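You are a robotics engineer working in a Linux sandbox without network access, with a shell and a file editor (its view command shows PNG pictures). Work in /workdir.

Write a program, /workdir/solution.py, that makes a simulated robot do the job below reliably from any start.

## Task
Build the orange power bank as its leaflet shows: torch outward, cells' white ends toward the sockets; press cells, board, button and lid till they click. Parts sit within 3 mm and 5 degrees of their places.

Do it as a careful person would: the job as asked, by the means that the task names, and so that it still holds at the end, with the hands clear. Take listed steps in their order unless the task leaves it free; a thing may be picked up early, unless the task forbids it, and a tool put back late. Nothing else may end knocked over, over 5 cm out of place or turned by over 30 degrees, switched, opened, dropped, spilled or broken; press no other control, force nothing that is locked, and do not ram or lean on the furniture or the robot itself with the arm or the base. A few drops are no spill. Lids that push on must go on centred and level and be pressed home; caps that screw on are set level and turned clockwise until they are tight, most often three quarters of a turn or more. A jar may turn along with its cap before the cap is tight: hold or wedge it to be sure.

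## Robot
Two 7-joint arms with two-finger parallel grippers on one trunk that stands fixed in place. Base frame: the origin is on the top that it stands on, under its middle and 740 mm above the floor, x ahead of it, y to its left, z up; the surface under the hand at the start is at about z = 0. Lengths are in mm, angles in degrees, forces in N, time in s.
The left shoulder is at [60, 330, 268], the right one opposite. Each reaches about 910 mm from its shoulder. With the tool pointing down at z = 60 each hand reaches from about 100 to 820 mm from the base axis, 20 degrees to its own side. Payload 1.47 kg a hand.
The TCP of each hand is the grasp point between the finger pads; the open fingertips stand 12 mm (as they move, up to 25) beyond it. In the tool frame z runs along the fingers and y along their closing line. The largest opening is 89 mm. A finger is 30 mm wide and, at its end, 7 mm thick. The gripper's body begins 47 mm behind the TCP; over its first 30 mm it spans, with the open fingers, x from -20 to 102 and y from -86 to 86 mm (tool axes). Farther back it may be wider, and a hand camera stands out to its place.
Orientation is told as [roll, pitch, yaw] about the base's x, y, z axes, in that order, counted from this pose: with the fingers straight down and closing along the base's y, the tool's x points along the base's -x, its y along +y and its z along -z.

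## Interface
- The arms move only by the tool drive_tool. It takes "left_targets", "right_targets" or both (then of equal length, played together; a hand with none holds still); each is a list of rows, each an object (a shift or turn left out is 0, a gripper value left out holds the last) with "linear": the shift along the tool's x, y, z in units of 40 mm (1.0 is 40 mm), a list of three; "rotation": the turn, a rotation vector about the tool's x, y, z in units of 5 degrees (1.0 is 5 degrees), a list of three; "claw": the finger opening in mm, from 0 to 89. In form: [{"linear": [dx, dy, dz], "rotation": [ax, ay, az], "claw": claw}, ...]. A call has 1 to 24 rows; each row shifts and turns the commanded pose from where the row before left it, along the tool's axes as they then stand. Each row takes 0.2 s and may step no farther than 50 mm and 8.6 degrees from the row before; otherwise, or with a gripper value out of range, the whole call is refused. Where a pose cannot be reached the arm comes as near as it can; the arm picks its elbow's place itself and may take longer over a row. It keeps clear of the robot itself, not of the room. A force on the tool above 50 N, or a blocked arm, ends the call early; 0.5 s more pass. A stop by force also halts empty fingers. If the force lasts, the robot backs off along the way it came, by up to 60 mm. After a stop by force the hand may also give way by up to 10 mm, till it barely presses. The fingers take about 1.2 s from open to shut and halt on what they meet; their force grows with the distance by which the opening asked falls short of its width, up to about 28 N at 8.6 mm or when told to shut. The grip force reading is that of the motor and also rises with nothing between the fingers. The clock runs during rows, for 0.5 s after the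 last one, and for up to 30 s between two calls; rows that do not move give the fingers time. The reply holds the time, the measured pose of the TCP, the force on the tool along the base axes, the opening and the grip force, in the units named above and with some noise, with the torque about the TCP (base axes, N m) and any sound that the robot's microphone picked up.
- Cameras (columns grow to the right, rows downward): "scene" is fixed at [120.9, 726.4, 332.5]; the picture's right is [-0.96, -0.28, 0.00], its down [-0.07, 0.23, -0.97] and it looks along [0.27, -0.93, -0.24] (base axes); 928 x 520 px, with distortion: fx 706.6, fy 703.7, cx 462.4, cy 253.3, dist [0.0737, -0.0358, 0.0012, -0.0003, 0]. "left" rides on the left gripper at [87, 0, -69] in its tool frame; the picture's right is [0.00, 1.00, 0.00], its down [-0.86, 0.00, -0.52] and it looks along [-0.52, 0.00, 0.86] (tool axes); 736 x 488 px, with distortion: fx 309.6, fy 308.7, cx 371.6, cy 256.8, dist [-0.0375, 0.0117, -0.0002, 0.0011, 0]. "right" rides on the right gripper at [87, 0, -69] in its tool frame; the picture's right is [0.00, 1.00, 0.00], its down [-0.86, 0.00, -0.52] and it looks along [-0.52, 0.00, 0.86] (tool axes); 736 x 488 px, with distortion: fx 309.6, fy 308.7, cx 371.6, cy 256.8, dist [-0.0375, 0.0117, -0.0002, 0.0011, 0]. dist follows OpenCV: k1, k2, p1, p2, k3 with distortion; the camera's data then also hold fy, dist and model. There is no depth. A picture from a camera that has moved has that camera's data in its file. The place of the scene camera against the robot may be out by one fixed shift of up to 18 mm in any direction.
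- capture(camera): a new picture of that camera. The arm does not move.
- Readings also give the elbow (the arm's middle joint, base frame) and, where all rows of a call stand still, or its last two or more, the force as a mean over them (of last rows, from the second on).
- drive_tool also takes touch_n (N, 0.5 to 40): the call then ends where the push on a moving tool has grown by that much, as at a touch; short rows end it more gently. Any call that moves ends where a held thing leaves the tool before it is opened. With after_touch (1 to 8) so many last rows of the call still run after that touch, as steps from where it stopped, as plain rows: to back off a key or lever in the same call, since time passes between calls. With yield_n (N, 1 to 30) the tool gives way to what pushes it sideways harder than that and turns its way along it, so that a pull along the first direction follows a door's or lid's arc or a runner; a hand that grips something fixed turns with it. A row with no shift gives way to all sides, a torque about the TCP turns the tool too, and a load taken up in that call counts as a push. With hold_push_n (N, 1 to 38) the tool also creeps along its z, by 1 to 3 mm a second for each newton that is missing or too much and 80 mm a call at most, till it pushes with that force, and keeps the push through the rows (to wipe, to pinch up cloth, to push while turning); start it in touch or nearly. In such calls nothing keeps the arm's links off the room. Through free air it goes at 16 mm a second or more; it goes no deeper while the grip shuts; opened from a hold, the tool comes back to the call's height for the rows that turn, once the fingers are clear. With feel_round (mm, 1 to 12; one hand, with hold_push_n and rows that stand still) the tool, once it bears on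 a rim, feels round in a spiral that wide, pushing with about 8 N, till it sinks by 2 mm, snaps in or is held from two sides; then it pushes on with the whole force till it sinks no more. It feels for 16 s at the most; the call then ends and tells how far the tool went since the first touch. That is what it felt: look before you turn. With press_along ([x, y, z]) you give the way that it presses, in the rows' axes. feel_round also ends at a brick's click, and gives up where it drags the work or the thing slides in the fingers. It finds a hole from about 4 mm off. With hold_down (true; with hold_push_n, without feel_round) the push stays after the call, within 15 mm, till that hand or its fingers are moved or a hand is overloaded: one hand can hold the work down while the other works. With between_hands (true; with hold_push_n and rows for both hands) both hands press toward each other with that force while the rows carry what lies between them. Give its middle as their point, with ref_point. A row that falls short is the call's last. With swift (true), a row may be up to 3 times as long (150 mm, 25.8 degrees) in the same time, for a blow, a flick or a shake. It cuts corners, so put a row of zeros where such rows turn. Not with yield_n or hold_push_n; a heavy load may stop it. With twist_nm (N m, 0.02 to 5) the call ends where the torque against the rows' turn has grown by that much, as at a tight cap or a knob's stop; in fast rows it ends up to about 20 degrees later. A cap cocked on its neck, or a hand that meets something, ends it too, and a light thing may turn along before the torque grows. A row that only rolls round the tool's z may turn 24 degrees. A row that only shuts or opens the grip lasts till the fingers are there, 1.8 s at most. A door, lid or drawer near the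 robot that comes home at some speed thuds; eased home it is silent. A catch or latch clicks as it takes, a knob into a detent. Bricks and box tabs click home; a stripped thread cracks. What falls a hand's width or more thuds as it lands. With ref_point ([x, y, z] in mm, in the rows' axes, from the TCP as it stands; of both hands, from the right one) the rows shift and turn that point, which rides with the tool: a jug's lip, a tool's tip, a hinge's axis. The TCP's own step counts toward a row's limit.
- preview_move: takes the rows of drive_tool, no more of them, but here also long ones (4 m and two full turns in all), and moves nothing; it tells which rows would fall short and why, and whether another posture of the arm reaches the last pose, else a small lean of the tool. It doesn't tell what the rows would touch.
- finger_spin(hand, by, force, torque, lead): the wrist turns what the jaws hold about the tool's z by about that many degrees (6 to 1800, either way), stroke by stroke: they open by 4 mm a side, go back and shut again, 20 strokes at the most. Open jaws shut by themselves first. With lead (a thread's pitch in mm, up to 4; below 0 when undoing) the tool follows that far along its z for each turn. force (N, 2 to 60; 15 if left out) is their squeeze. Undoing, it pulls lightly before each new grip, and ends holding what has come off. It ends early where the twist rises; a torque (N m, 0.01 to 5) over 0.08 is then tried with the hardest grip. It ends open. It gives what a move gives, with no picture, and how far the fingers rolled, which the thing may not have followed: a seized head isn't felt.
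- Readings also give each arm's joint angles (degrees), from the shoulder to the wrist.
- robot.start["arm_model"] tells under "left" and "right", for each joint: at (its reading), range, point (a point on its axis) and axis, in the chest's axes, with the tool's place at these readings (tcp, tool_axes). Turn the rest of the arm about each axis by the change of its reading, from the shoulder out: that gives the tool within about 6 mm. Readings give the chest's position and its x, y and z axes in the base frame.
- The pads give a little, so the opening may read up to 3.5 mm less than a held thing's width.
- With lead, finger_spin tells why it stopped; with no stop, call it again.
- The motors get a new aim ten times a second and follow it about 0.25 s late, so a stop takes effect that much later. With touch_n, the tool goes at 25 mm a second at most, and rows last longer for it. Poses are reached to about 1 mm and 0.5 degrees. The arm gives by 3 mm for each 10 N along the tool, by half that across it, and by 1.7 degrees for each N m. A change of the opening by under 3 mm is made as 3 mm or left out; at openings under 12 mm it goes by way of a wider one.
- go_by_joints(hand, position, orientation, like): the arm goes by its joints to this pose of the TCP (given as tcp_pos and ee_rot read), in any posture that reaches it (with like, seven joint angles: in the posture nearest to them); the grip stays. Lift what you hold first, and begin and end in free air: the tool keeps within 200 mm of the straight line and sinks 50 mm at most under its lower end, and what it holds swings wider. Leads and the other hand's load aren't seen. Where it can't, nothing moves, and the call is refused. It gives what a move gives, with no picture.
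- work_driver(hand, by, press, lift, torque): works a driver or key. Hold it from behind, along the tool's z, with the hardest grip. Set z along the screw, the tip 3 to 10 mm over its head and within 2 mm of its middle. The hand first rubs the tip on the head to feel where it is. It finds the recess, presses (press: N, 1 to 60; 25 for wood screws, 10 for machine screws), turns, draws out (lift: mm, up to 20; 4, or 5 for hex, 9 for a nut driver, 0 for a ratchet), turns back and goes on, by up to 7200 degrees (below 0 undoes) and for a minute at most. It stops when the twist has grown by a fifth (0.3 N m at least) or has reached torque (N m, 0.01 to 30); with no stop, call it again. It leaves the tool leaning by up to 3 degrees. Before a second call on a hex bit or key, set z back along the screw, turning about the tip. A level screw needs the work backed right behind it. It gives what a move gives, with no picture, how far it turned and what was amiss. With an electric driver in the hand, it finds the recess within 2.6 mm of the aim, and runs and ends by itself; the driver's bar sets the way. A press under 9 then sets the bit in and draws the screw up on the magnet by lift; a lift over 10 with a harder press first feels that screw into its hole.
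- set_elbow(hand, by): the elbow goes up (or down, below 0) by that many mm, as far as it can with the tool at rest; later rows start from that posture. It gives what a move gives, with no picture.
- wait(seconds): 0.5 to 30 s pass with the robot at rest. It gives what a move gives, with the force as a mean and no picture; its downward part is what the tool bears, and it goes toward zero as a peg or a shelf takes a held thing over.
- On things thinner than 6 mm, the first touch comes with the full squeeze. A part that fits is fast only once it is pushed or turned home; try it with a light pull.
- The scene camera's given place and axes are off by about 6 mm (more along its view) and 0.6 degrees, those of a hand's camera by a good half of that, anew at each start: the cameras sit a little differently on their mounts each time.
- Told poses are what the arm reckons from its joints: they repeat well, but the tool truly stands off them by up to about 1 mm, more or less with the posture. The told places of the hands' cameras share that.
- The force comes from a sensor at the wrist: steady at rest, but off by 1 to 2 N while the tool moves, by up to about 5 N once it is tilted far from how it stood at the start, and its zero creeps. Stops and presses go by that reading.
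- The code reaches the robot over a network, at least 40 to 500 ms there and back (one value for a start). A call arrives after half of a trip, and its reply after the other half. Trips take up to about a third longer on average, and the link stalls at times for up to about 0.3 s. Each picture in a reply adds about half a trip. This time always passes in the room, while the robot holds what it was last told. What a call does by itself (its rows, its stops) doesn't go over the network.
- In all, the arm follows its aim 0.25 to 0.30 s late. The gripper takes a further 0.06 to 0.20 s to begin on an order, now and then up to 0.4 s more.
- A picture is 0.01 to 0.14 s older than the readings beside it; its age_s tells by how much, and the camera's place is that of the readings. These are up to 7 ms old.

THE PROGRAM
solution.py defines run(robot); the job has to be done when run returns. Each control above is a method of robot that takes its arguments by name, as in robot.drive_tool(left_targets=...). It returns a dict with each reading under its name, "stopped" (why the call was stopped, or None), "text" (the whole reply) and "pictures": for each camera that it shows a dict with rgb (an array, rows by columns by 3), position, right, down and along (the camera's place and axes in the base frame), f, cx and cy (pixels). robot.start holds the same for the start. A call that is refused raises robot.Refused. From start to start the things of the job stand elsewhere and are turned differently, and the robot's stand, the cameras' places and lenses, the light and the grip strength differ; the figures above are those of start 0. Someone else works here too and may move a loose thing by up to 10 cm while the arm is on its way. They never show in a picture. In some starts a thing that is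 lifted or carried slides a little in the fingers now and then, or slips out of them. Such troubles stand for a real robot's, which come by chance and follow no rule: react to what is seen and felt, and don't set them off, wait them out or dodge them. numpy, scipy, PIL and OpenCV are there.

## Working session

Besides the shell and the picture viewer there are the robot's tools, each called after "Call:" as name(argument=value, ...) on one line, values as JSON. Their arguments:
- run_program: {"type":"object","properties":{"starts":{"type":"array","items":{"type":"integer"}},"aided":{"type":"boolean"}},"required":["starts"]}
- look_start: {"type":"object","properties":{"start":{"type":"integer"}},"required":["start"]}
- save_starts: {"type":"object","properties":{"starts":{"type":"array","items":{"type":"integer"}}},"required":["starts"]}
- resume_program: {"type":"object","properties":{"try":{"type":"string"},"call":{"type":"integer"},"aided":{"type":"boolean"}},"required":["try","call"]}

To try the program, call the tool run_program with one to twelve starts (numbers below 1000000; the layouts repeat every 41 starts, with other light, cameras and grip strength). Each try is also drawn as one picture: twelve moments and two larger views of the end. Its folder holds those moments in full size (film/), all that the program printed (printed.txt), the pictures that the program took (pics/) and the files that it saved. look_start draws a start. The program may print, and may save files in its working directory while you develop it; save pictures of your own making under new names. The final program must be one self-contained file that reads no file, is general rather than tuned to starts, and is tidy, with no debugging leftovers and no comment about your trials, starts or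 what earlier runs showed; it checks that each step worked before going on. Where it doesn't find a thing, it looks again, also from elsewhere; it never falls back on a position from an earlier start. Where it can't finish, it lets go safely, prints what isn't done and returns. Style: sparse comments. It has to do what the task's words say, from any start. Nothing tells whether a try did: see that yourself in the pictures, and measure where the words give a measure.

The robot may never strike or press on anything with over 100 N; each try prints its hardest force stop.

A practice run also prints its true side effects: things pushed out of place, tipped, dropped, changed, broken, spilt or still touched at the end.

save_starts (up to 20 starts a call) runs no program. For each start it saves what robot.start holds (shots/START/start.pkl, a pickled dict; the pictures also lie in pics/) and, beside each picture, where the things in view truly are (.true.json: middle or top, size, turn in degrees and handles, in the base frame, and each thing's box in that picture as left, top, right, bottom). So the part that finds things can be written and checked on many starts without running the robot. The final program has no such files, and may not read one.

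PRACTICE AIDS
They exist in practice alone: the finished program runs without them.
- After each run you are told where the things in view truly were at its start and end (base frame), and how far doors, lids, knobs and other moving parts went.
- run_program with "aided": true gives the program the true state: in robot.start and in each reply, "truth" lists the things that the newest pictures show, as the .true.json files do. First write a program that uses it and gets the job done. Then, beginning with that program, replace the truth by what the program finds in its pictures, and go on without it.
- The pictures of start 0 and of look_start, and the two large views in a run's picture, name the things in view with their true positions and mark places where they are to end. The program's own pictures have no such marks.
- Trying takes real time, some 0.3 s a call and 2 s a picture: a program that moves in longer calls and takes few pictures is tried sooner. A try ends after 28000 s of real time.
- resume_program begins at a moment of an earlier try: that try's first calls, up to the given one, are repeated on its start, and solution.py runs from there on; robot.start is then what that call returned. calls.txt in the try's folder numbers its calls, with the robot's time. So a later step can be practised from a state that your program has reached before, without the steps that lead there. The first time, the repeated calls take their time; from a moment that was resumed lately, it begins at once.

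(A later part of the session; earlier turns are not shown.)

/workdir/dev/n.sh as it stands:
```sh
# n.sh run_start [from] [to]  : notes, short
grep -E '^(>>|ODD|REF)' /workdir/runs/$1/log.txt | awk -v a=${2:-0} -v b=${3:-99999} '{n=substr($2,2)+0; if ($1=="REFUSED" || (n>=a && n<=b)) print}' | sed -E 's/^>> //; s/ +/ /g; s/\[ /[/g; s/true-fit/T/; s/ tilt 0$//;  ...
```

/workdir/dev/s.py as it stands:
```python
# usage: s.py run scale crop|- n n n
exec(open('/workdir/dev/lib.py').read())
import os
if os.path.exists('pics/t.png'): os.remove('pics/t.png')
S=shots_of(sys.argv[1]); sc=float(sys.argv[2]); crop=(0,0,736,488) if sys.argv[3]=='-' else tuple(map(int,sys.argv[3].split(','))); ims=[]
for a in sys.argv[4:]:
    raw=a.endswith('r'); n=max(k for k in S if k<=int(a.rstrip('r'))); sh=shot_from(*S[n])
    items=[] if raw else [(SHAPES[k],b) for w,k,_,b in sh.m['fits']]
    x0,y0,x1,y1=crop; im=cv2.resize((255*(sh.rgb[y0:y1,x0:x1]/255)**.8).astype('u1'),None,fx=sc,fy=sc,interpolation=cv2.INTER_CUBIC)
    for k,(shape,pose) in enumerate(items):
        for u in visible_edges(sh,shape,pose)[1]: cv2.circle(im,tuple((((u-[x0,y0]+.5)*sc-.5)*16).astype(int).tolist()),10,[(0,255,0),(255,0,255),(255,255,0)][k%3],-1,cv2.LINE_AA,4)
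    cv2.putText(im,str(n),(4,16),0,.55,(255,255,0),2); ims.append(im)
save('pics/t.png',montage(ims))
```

```bash
cd /workdir && sh dev/n.sh 027_start13 | cut -c1-220 | head -230
```

```text
#11 calibrated left 0.98 [-0.89 2.55 -1.99 -0.15 0.18 0.12]
#22 stock 3 1 {}
#22 ==== STEP 0 torch plate real 41s
#22 plan torch plate left cost 47 price 0 [254.61 -256.96] lift 0.0
#33 sight torch plate [0.09 0.2 0.45 0 0 -0.05] 0.99 | T [1.2 0 -0.5] 0
#36 shut torch plate [0.09 -0.24 0.43 -0.1 0 -0.02] (2.3, 24.3) 
#43 load torch plate [-0.01 1.11 -0.09 1.65 0 0 ] 0.98 | T [-0.1 1. -0.1] 0
#43 shell [0.5 0.11 0.83 -0.01 -0.01 -0.08] 0.96 | T [0.4 0.5 -0.9] 0
#46 shell [-0.05 0.19 -0.07 -0.01 0.01 -0.02] 0.96 | T [0.2 0.5 -0.8] 0
#50 down torch plate [0.35 0.44 0.15 -0.1 -0.2 0.05] 0.0 
#56 shell [3.33 0.14 -0.01 -0.01 0.01 -0.04] 0.96 | T [0.7 0.8 -0.8] 0
#56 check torch plate [0.23 0.11 0.21 -0.18 -0.15 0.19] 0.97 | T [0.9 1. -0.3] -0
#56 paint torch plate 0.97
#56 ==== STEP 1 contact plate real 84s
#56 plan contact plate left cost 44 price 0 [256.13 -295.01] lift 0.0
#67 sight contact plate [-0.07 -0.41 0.18 0 0 0.24] 0.92 | T [0.3 -0.1 -0.2] -0
#70 shut contact plate [-0.02 0.25 0.3 -0.1 -0.1 -0.19] (2.3, 24.0) 
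#77 load contact plate [-0.01 0.84 0.13 1.08 0 0 ] 0.97 | T [-0.9 0.8 -0.3] -0
#77 shell [-0.22 0.17 -0.01 -0.01 0 0.02] 0.98 | T [0.6 0.5 -0.8] 0
#80 shell [-0.02 -0.11 0.07 -0.01 -0.01 -0.04] 0.97 | T [0.7 0.5 -0.9] 0
#82 down contact plate [-0.05 0.39 -0.27 -0.1 0 -0.11] 0.0 
#88 shell [-1.19 -0.11 -0.07 -0.01 0 -0.01] 0.97 | T [0.9 0.4 -0.8] 0
#88 check contact plate [0.34 -0.3 0.16 0.04 0.24 -0.02] 0.85 | T [0.9 1. -0.2] 0
#88 paint contact plate 0.97
#88 ==== STEP 2 socket plate real 116s
#88 plan socket plate left cost 42 price 0 [257.17 -333.05] lift 0.0
#99 sight socket plate [0.08 -0.98 -0.24 0 0 -0.88] 0.77 | T [0.8 0.2 0.2] -0
#102 shut socket plate [0.11 -0.06 -0.01 0 0.1 0.13] (2.3, 24.5) 
#109 load socket plate [-0.01 0.35 -0.7 -0.33 0 0 ] 0.88 | T [0.8 0.4 1.3] 0
#109 shell [-0.22 0.13 -0.12 0 -0.01 0.06] 0.98 | T [0.8 0.1 -0.7] 0
#112 shell [-0.03 0.19 0.12 0 -0.01 0.01] 0.98 | T [0.6 0.1 -0.8] 0
#114 down socket plate [0.14 0.5 0.37 0.1 0.1 0.14] 0.0 
#120 shell [0.34 -0.1 0.04 -0.01 -0.01 -0.02] 0.98 | T [0.7 0.4 -0.8] 0
#120 check socket plate [-0.05 0.25 -0.01 -0.07 -0.35 -0.56] 0.63 | T [1.1 1.3 -0.1] 1
#120 paint socket plate 0.97
#120 ==== STEP 3 cell real 147s
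#120 plan cell left cost 43 price 0 [168.16 -138.76] lift 2.0
#130 sight cell [0.34 0.31 -0.84 0 -0.26 0.02] 0.89 | T [0.7 0.2 0 ] 0
#130 way cell 0.94 0.48
#133 shut cell [-0.06 -0.13 0.15 0.1 0.26 0.02] (17.9, 20.4) 
#140 load cell [0.29 0 -0.24 0 0.18 0 ] 0.95 | T [0.8 0.8 -0.1] 0
#140 shell [0.12 0.07 0.1 0 -0.02 -0.02] 0.98 | T [0.6 0.5 -0.9] 0
#143 shell [-0.01 0.06 0.11 0 -0.03 0.02] 0.97 | T [0.5 0.5 -1.1] 0
#145 down cell [-0.26 0.16 -2.44 -0.1 0 0.02] 2.0 
#151 shell [-0.17 -3.31 0.16 0 -0.01 0.37] 0.97 | T [0.8 0.7 -1.2] -0
#151 check cell [-0.27 0.33 -0.03 0 -0.22 0.07] 0.72 | T [0.4 -0.1 -0.6] -0 tilt 3
#151 paint cell 0.86
#156 touch cell [-0.28 -0.31 0.69 -0.1 0 -0.2 ] [0.2 0.1 0.3] 
#160 pressed cell [-0.95 0.32 1.29 -0.2 -0.2 -0.1 ] (([-3. , 4.5, 17.8]), 1) 
#164 ==== STEP 4 cell real 192s
#164 plan cell left cost 76 price 0 [468.2 -34.24] lift 11.0
#175 sight cell [-1.1 1.31 -0.61 0 -0.11 -0.02] 0.87 | T [0.5 0.1 -0.1] 0
#175 way cell 0.94 0.47
#178 shut cell [0.38 0.31 -0.26 0.1 0.01 -0.15] (17.9, 20.2) 
#185 load cell [0.07 0 -0.07 0 0.36 0 ] 0.95 | T [0.6 0.4 0 ] -0
#185 shell [-0.62 0.4 -0.15 0 -0.02 -0.01] 1.0 | T [0.5 1. -1.1] -0
#188 shell [-0.19 0.1 0.03 0 -0.04 0.02] 0.99 | T [0.4 0.8 -1.1] -0
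#190 down cell [-0.11 0.14 -11.18 -0.1 -0.2 0 ] 10.5 
#196 shell [0.32 0.15 0.13 0 -0.01 -0.05] 0.99 | T [0.3 1.1 -1.2] -0
#196 check cell [-0.09 -0.19 0.03 0 -0.1 0.3 ] 0.95 | T [0.2 0.1 -0.7] 0
#196 paint cell 0.88
#201 touch cell [-0.37 0.55 1.11 0 -0.1 -0.04] [0.1 0.1 2.5] 
#203 pressed cell [-0.49 0.73 1.21 -0.1 -0.1 -0.04] (([-1.5, 3.3, 12.3]), 1) 
#207 ==== STEP 5 cell real 238s
#207 plan cell left cost 63 price 0 [164.13 -217.25] lift 2.0
#218 sight cell [0.1 -0.65 -0.95 0 -0.11 0.15] 0.91 | T [1.1 0.9 0.3] 0
#218 way cell 0.88 0.51
#221 shut cell [0.11 -0.24 0.71 0.1 -0.11 0.19] (17.9, 20.6) 
#228 load cell [-0.22 0 0.05 0 -0.07 -0.01] 0.85 | T [0 0.4 0.9] 1
#228 shell [-0.27 -0.25 -0.31 0 0.02 0.02] 0.97 | T [0.5 -0.1 -0.9] -0
#231 shell [0.15 -0.1 -0.32 0 0.01 -0.02] 0.97 | T [0.6 0.1 -0.6] -0
#233 down cell [0.6 0.03 -3.54 0.1 0 -0.14] 2.5 
#239 shell [-0.48 -2.12 0.3 0 0 -0.8 ] 0.99 | T [0.8 -0.2 -0.9] 1
#239 check cell [1.02 0.04 -0.07 0 0.2 0.22] 0.76 | T [0.9 0.2 -0.3] 0
#239 paint cell 0.92
#244 touch cell [0.49 -0.16 0.57 0.1 0.1 0.06] [0.4 -0.5 0.1] 
#247 pressed cell [0.93 -0.52 0.87 0.3 0.3 0.06] (([-0.5, 2.3, 11.3]), 1) 
#251 ==== STEP 6 cell real 287s
#251 plan cell none
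#251 plan relay left cost 113 price 10 [100.34 46.32] lift 0.0
#262 sight cell [1.8 1.14 -1.78 0 -0.69 -0.32] 0.97 | T [0.6 0.5 0.5] 0
#262 way cell 0.99 0.5
#265 shut cell [-0.38 -0.11 -0.31 0 0 0.14] (64.4, 22.6) 
#275 plan cell left cost 67 price 0 [250 -171.] lift 11.0
#286 sight cell [0.01 6.38 -0.43 0 -0.82 -0.01] 0.88 | T [0.4 0.6 0.4] 1 tilt 50
#286 way cell 0.89 0.5
#289 shut cell [0.07 0.28 0.77 -0.1 -0.08 0.05] (17.9, 21.6) 
#296 load cell [-0.05 0 0.39 0 1.23 0 ] 0.95 | T [-0.1 0.3 0.6] -0 tilt 54
#296 shell [1.59 0.35 -0.27 0 -0.02 -0.04] 0.99 | T [0.3 1.4 -0.6] 1
#299 shell [-0.17 -0.03 -0.12 0 -0.02 -0.02] 1.0 | T [0.3 1.2 -0.5] 1
#301 down cell [-0.46 0.3 -10.91 0.3 0 0.09] 11.5 
#307 shell [0.11 -0.12 0.12 0 -0.02 -0.01] 1.0 | T [0.4 1.3 -0.6] 1
#307 check cell [0.1 0.08 -0.28 0 0.42 -0.02] 0.9 | T [0.5 0.7 0.2] 1 tilt 54
#307 paint cell 0.78
#312 touch cell [-0.37 0.01 0.4 0.2 0 0.09] [0.5 -0.9 0.6] 
#314 pressed cell [-0.42 0.51 0.6 0.2 0 0.09] (([-0.7, 1.9, 8.9]), 1) 
#318 ==== STEP 7 board real 363s
#318 plan board left cost 41 price 0 [330.27 -306.57] lift 0.0
#329 sight board [0.39 0.09 -0.2 0 0 -0.05] 0.97 | T [0.6 1. 0.1] 0
#329 way board 0.99 0.51
#332 shut board [-0.07 0.26 0.53 -0.1 0.1 0.08] (31.5, 25.0) 
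#339 load board [0.72 -0.01 -1.19 0 -0.32 0 ] 0.85 | T [0.6 1.4 1.6] 1
#339 shell [0.01 0.02 -0.11 0 0 0.01] 0.99 | T [0.4 0.3 -0.5] 1
#342 shell [-0.01 0.07 -0.03 0 -0.02 0.04] 0.99 | T [0.4 0.3 -0.5] 1
#344 down board [-0.76 0.27 -1.48 -0.1 0 0.03] 0.0 
#350 shell [0.41 0.09 0.06 0 -0.02 0.02] 1.0 | T [0.2 0.7 -0.5] 1
#350 check board [0.25 -0.34 0.69 -0.03 -0.15 0.12] 0.96 | T [0.7 1.2 0.7] -1
#350 paint board 0.97
#355 touch board [0.56 -0.02 -1.63 -0.1 -0.1 0.05] [0.3 -1.1 0.7] 
#360 pressed board [-1.1 0.53 -0.33 -0.3 -0.7 0.05] (([-0.6, 1.8, 15.8]), 1) 
#364 ==== STEP 8 button real 414s
#364 plan button right cost 106 price 0 [302.38 -379.38] lift 0.0
#376 calibrated right 0.96 [4.6 -1.56 -8.85 -0.06 0.04 -0.08]
#385 sight button [0.45 0.31 -1.09 0 0 0 ] 0.74 | T [0.1 0.1 1. ] -58
#388 shut button [0.01 0.17 0.14 0.2 0 0 ] (12.0, 19.1) 
#395 load button [-1.5 0 -0.68 0 1.46 0 ] 0.8 | T [0.2 -0.8 1.6] -58
#395 shell [-0.59 -0.09 0.14 0 0 0.2 ] 0.94 | T [0.4 0.1 -0.7] 0
#398 shell [0.02 -0.04 -0.17 0 0.01 -0.12] 0.98 | T [0.4 0.2 -0.5] 0
#400 down button [0.24 -0.6 -0.94 0.1 0 0.04] 0.0 
#406 shell [-0.25 0.42 0.33 0 0.01 -0.03] 0.98 | T [0 -0.1 -0.8] 0
#406 check button [-0.61 0.4 -0.15 0 0.6 0 ] 0.79 | T [-0.4 -1. 1.6] -58
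#406 paint button 0.94
#411 touch button [0.14 0.14 -2.15 0.1 0 0 ] [0.5 0.3 1.5] 
#413 pressed button [0.13 -0.77 -0.55 0.1 -0.1 -0.1 ] (([-2.4, -0.1, 10.3]), 1) 
#416 ==== STEP 9 pad real 471s
#416 plan pad right cost 66 price 0 [411.14 -298.37] lift 0.0
#427 sight pad [0.41 -1.49 -0.79 0 0 0.38] 0.86 | T [0.4 -0.1 0.8] 180
#430 shut pad [-0.02 0.41 0.51 -0.2 0 -0.02] (36.3, 5.1) 
#438 load pad [2.84 0 -3.13 0 -2.72 0.01] 0.81 | T [0.5 -4. 4.1] 180
#438 shell [0.18 0.32 -0.08 0 0 0.24] 1.0 | T [0.7 0 -0.8] 0
#441 shell [0.32 -0.07 -0.15 0 0 0.02] 1.0 | T [0.7 0.3 -0.6] 0
#443 down pad [-0.34 0.03 0.5 0.1 -0.2 0.06] 0.0 
#449 shell [0.35 0.01 0.05 0 0.01 -0.01] 1.0 | T [0.7 0.7 -0.7] 0
#449 check pad [-0.24 -0.11 -1.18 0.02 0.41 -0.26] 0.93 | T [0.1 -0.3 0.6] -0
#449 paint pad 0.97
#449 ==== STEP 10 pad real 513s
#449 plan pad right cost 73 price 0 [473.15 -297.07] lift 0.0
#460 sight pad [1.79 -1.58 -1.09 0 0 -0.56] 0.9 | T [0.4 -0.8 1. ] 180
#463 shut pad [0.5 -0.15 -0.1 -0.1 0.1 -0.01] (36.3, 5.2) 
#470 load pad [3.54 0 -4.07 0 -3.07 0.01] 0.79 | T [1. -4. 5.1] -180
#470 shell [-0.85 0.28 0 0 0 0.03] 0.98 | T [0.5 -0.2 -0.7] 0
#473 shell [0.06 -0.34 -0.23 0 0.01 0.12] 0.95 | T [0.8 -0.1 -0.4] 0
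#475 down pad [-0.39 -0.1 -0.08 -0.1 -0.2 0.3 ] 0.0 
#481 shell [-0.19 0.06 0.36 0 0.01 -0.09] 0.97 | T [0.8 -0.3 -0.8] 0
#481 check pad [-0.44 -0.06 -1.13 0.05 0.65 0.34] 0.95 | T [0.9 -0.4 0.4] -0
#481 paint pad 0.97
#481 ==== STEP 11 lid real 555s
#481 plan lid right cost 55 price 0 [401.24 -137.44] lift 0.0
#493 sight lid [-0.56 0.55 -0.71 0 0 -0.35] 1.0 | T [0.2 -0.1 0.7] 1
#493 way lid 0.98 0.63
#496 shut lid [-0.61 0.31 0.28 0.1 -0.1 0.08] (46.5, 24.3) 
#508 load lid [0.24 0 -0.44 0 0.13 0.03] 0.99 | T [-0.1 0.4 1. ] 0
#508 shell [0.2 -0.02 -0.42 0 0.01 0.04] 1.0 | T [0.8 -0.1 -0.4] 0
#517 down lid [-0.33 -0.28 -1.18 0 -0.1 0.04] 0.0 
#523 check lid [-0.46 -0.01 0.79 0.08 0.24 0.09] 1.0 | T [0.8 0.5 1.5] 0
#523 paint lid 0.71
#528 touch lid [-0.85 0.25 -1.37 0.1 -0.1 0.04] [1.1 -0.2 1.3] 
#531 pressed lid [-0.55 -0.72 0.23 0.1 -0.1 -0.06] (([-3.3, -2.7, 16.5]), 1) 
```

```bash
cd /workdir && sh dev/n.sh 027_start2 400 | cut -c1-200 | tail -50; sh dev/n.sh 027_start0 380 | tail -30; sh dev/n.sh 027_start5 | tail -40
```

```text
#409 load button [0.72 0 -0.74 0 -0.74 0 ] 1.0 | T [-0.3 0.3 1.1] 159
#409 shell [0.14 0.04 0.22 0 -0.01 0.06] 1.0 | T [-0.6 1. -0.6] -0
#412 shell [-0.33 0.02 -0.04 0 -0.02 0.01] 1.0 | T [-0.6 0.7 -0.5] -0
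#414 down button [-0.09 -0.34 -0.92 0 0.1 -0.02] 0.0 
#420 shell [0.07 -0.1 -0.01 0 -0.01 -0.01] 0.99 | T [-0.5 -0.2 -0.5] -0
#420 check button [0.99 -0.3 -0.14 0 -0.54 0 ] 1.0 | T [-0.1 0.5 1.9] 158
#420 paint button 0.97
#425 touch button [-0.71 -0.14 -2.67 0 0.1 -0.03] [1.2 0.3 0.7] 
#428 pressed button [-0.47 -0.42 -1.27 -0.1 -0.1 -0.03] (([1.3, 2.4, 11. ]), 1) 
#431 ==== STEP 9 pad real 467s
#431 plan pad left cost 80 price 18 [359.6 -370 ] lift 0.0
#443 sight pad [0.27 -0.04 -0.21 0 0 -0.05] 0.8 | T [-0.5 0.3 0.1] 0
#446 shut pad [-0.33 0.05 -0.63 -0.02 0.1 -0.08] (36.4, 4.3) 
#453 load pad [4.93 0 -3.92 0 -1.9 0 ] 0.91 | T [0.5 -4.8 3.8] -0
#453 shell [-0.69 -0.31 -0.01 0 0.01 -0.12] 1.0 | T [-0.1 -0.9 -0.5] -0
#456 shell [0.85 -0.05 -0.47 0 0 0.08] 1.0 | T [-0.1 0 0 ] -0
#458 down pad [-0.78 0.33 -0.46 0.21 0 0.03] 0.0 
#464 shell [-0.17 0.04 0.39 0 0.02 -0.02] 0.94 | T [-0.2 -0.2 -0.4] -0
#464 check pad [-0.97 -0.35 -0.61 -0.1 0.26 -0.13] 0.96 | T [-0.1 -0.9 0.2] -180
#464 paint pad 0.97
#464 ==== STEP 10 pad real 511s
#464 plan pad right cost 121 price 0 [420.86 -375.43] lift 0.0
#476 calibrated right 0.99 [2.59 0.26 -0.82 -0.08 0.14 -0.09]
#485 sight pad [0.69 -0.29 -0.87 0 0 -0.07] 0.85 | T [0.5 0.1 0.8] 0
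#488 shut pad [0.42 0.36 -0.13 0 0 -0.04] (35.6, 5.7) 
REFUSED go_by_joints {'hand': 'right', 'position': [147.27935756315566, -161.55634937547572, 84.25412351574587], 'orientation': [-3.923551338381483e-0
REFUSED go_by_joints {'hand': 'right', 'position': [147.27935756315566, -161.55634937547572, 84.25412351574587], 'orientation': [-3.923551338381483e-0
REFUSED go_by_joints {'hand': 'right', 'position': [147.27887983826423, -161.55623379927522, 96.75456631758766], 'orientation': [-0.000206972925398947
#496 load pad [-0.01 0 -0.19 0 -0.26 0 ] 0.53 | T [-0.3 -0.3 0.8] -0
#496 shell [0.17 0.36 -0.04 0 0 -0.01] 0.99 | T [-0.5 -0.1 -0.4] -0
#499 shell [0.34 -0.31 -0.13 0 0 0.08] 0.99 | T [-0.3 0.3 -0.3] -0
#501 down pad [0.45 0.06 -0.02 0 -0.1 0.08] 0.0 
#507 shell [-0.08 0.13 0.21 0 0.01 -0.06] 0.99 | T [-0.4 0.2 -0.5] -0
#507 check pad [0.78 -0.13 -0.94 0.02 0.31 -0.13] 1.0 | T [-0.4 0.3 0.5] -180
#507 paint pad 0.97
#507 ==== STEP 11 lid real 562s
#507 plan lid left cost 73 price 0 [452.32 148.06] lift 0.0
#520 sight lid [0.63 0.28 -0.94 0 0 -0.06] 1.0 | T [0.1 -0.5 1. ] -0
#520 way lid 0.98 0.77
#523 shut lid [0.93 -0.16 -0.31 -0.1 0.1 0.11] (46.3, 23.9) 
#536 load lid [-0.12 0 0.33 0 -0.42 0.02] 1.0 | T [-0.3 -0.4 1. ] -0
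#536 shell [5.8 0.62 -0.03 0 0 0.49] 0.82 | T [-1.6 5.9 -0.4] -1
#538 down lid [0.13 0.09 -8.91 -0.1 0 -0.09] 0.0 
#548 down lid [0.3 0.41 -9.11 0.2 0.4 -0.09] 0.0 
#553 down lid [-0.21 0.39 -2.51 -0.3 -0.4 0.01] 0.0 
#563 down lid [0.49 0.49 -9.41 0.1 0.1 0.01] 0.0 
#572 down lid [-0.05 0.48 -9.01 0.2 0.2 0.01] 0.0 
#579 down lid [-0.01 0.77 -10.71 0.1 -0.1 -0.09] 0.0 
#589 down lid [0.48 0.01 -5.51 0.1 0 -0.09] 0.0 
#594 down lid [0.14 0.6 -8.11 0 0.5 0.01] 0.0 
#454 check pad [0.26 -0.23 -0.81 -0.07 0.07 -0.35] 0.96 | T [-0.4 -0.4 -1.3] -180
#454 paint pad 0.97
#454 ==== STEP 10 pad real 477s
#454 plan pad right cost 93 price 0 [477.24 -304.52] lift 0.0
#466 calibrated right 0.98 [5.15 1.74 -6.93 0.01 -0.11 -0.18]
#475 sight pad [0.31 -2.04 -0.99 0 0 -0.91] 0.97 | T [0.8 -0.1 1. ] 0
#478 shut pad [-0.44 -0.41 0.34 0.1 0.1 -0.2 ] (36.7, 4.3) 
#484 load pad [3.55 0.01 -3.84 0 -2.68 -0.01] 0.9 | T [-2.6 1.5 4.6] 0
#484 shell [0 -1.23 -1.02 0 0 -0.2 ] 1.0 | T [0.5 0.2 -1.1] 0
#487 shell [0 -0.27 -0.37 0 0 -0.06] 0.97 | T [0.6 0.5 -0.8] 0
#496 down pad [-0.98 -0.18 0.51 0.1 0 -0.13] 0.0 
#502 shell [-0.44 0.1 -0.41 0 -0.01 0.15] 1.0 | T [0.9 0.2 -0.3] 0
#502 check pad [2.25 -0.22 -0.72 0.05 0.04 -0.19] 0.93 | T [0.1 1. 1.4] 0
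#502 paint pad 0.97
#502 ==== STEP 11 lid real 530s
#502 plan lid right cost 51 price 0 [449.66 -80.43] lift 0.0
#511 sight lid [0.86 -1.93 -1.46 0 0 0.13] 0.99 | T [0.9 -0.1 1.5] 0
#511 way lid 0.98 0.77
#514 shut lid [0.31 -0.43 0.84 0 0 0.19] (46.4, 22.7) 
#525 load lid [-0.12 -0.01 -0.1 0 -0.17 0.1 ] 0.99 | T [0.6 0.6 0.7] 0
#525 shell [0 0 0 0 0 0.] 0.0 | T [0.9 0.2 -0.3] 0
#525 again the shell is not where it was
#540 stock 5 0 {}
REFUSED go_by_joints {'hand': 'right', 'position': [229.48120846454805, 61.99999999977396, 168.50307396107237], 'orientation': [-2.0531056698370122e-1
REFUSED go_by_joints {'hand': 'right', 'position': [229.48115250974206, 61.99972790628897, 181.0030454601913], 'orientation': [5.529499574086434e-05, 
REFUSED go_by_joints {'hand': 'right', 'position': [229.49119675970434, 61.964992632387336, 218.4855938566652], 'orientation': [-0.002009828797224534,
REFUSED go_by_joints {'hand': 'right', 'position': [356.4080012788157, -4.975216568194597, 194.2496964959256], 'orientation': [-9.601207669337906, -5.
REFUSED go_by_joints {'hand': 'right', 'position': [266.0917946920724, -7.834145363406556, 130.01309053145667], 'orientation': [-17.181971942339164, 7
REFUSED go_by_joints {'hand': 'right', 'position': [263.8069723414295, 123.04413896794671, 261.93344437649216], 'orientation': [1.0976362800786295, 8.
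#558 stock 11 0 {}
#12 calibrated left 0.98 [1.83 0.43 5.23 0.22 0.12 0.02]
#26 calibrated right 0.99 [0.58 2.32 2.62 -0.09 -0.25 -0.09]
#39 stock 5 1 {}
#39 ==== STEP 0 torch plate real 64s
#39 plan torch plate right cost 54 price 0 [245.12 -537.89] lift 0.0
#49 sight torch plate [-1.44 2. -0.26 0 0 -0.52] 0.98 | T [-1.1 0.5 0 ] 0
#52 shut torch plate [0.09 0.45 0.37 0 -0.1 -0.03] (2.4, 24.4) 
#58 load torch plate [-0.01 0.79 -0.17 1.97 -0.01 0.01] 0.96 | T [0.8 1.5 0.1] -0
#58 shell [-0.22 -0.79 0.26 0.01 0 -0.16] 0.96 | T [-0.4 0.7 -0.3] -0
#61 shell [-0.26 -0.04 -0.12 0.02 0.01 0.03] 0.95 | T [-0.7 0.8 -0.2] -0
#63 down torch plate [0.62 -0.11 -0.34 0.2 0 -0.16] 0.0 
#69 shell [0.11 -0.09 0 0.01 0 -0.02] 0.95 | T [0.4 0.6 -0.2] -0
#69 check torch plate [-0.4 0.01 0.19 -0.19 0.07 0.13] 0.99 | T [-0.5 0.4 0.4] -0
#69 paint torch plate 0.97
#69 ==== STEP 1 contact plate real 109s
#69 plan contact plate right cost 66 price 0 [245.35 -575.76] lift 0.0
#79 sight contact plate [-1.41 -1.31 0.94 0 0 0.19] 0.85 | T [1.9 0.3 -1.2] 0
#82 shut contact plate [-0.25 -0.16 0.06 -0.1 0 0.14] (2.4, 24.6) 
#88 load contact plate [0.02 0.74 -0.04 -0.23 0 0.01] 0.94 | T [-1.2 -0.9 -1. ] 0
#88 shell [0.12 -0.8 0.01 0 -0.01 0.1 ] 0.96 | T [0.1 -0.1 -0.2] -0
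#91 shell [-0.07 0.2 -0.22 -0.01 0 -0.02] 0.96 | T [0.1 0.1 0 ] -0
#96 down contact plate [0.01 0.34 -11.54 0 -0.2 -0.21] 0.0 
#100 shell [0.07 0.14 0.41 -0.01 0 0.01] 0.95 | T [0.2 0.2 -0.4] -0
#104 down contact plate [0.33 0.53 -11.03 -0.1 -0.2 -0.19] 0.0 
#108 shell [0.08 -0.02 -0.12 0 0 -0.01] 0.96 | T [0.3 0.1 -0.3] -0
#110 down contact plate [0.56 0.15 -11.04 0 -0.2 -0.2 ] 0.0 
#114 shell [0.05 0.06 0.03 0 -0.01 0.04] 0.96 | T [0.4 0.1 -0.3] -0
#122 down contact plate [0.4 0.61 -11.02 -0.1 -0.2 -0.16] 0.0 
#126 shell [-0.16 -0.22 0 0 0 0 ] 0.96 | T [0.1 0 -0.3] -0
#128 down contact plate [0.1 0.55 -11.01 -0.1 -0.2 -0.16] 0.0 
#132 shell [0.02 0.09 -0.14 -0.01 -0.01 0.01] 0.95 | T [0.2 0.1 -0.1] -0
#136 down contact plate [0.43 1.09 -10.35 0 -0.2 -0.15] 0.0 
#140 shell [-0.27 0.11 0 -0.01 0 -0.09] 0.95 | T [0 -0.7 -0.1] -0
#146 down contact plate [0.12 0.77 -11.36 -0.1 -0.2 -0.24] 0.0 
#150 shell [0.06 0.02 0.01 0 0 0.01] 0.95 | T [0.1 -0.7 -0.2] -0
#152 down contact plate [-0.44 0.32 -10.65 0 -0.2 -0.22] 0.0 
```

```bash
cd /workdir && python3 dev/s.py 027_start13 1.05 - 504 508 523 143 && cp pics/t.png pics/a1.png; ls runs/027_start13
```

```text
calls.txt
film
film.png
log.txt
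meta.pkl
pics
printed.txt
solution.py
state0.pkl
state1.pkl
state10.pkl
state11.pkl
state2.pkl
state3.pkl
state4.pkl
state5.pkl
state6.pkl
state7.pkl
state8.pkl
state9.pkl
```

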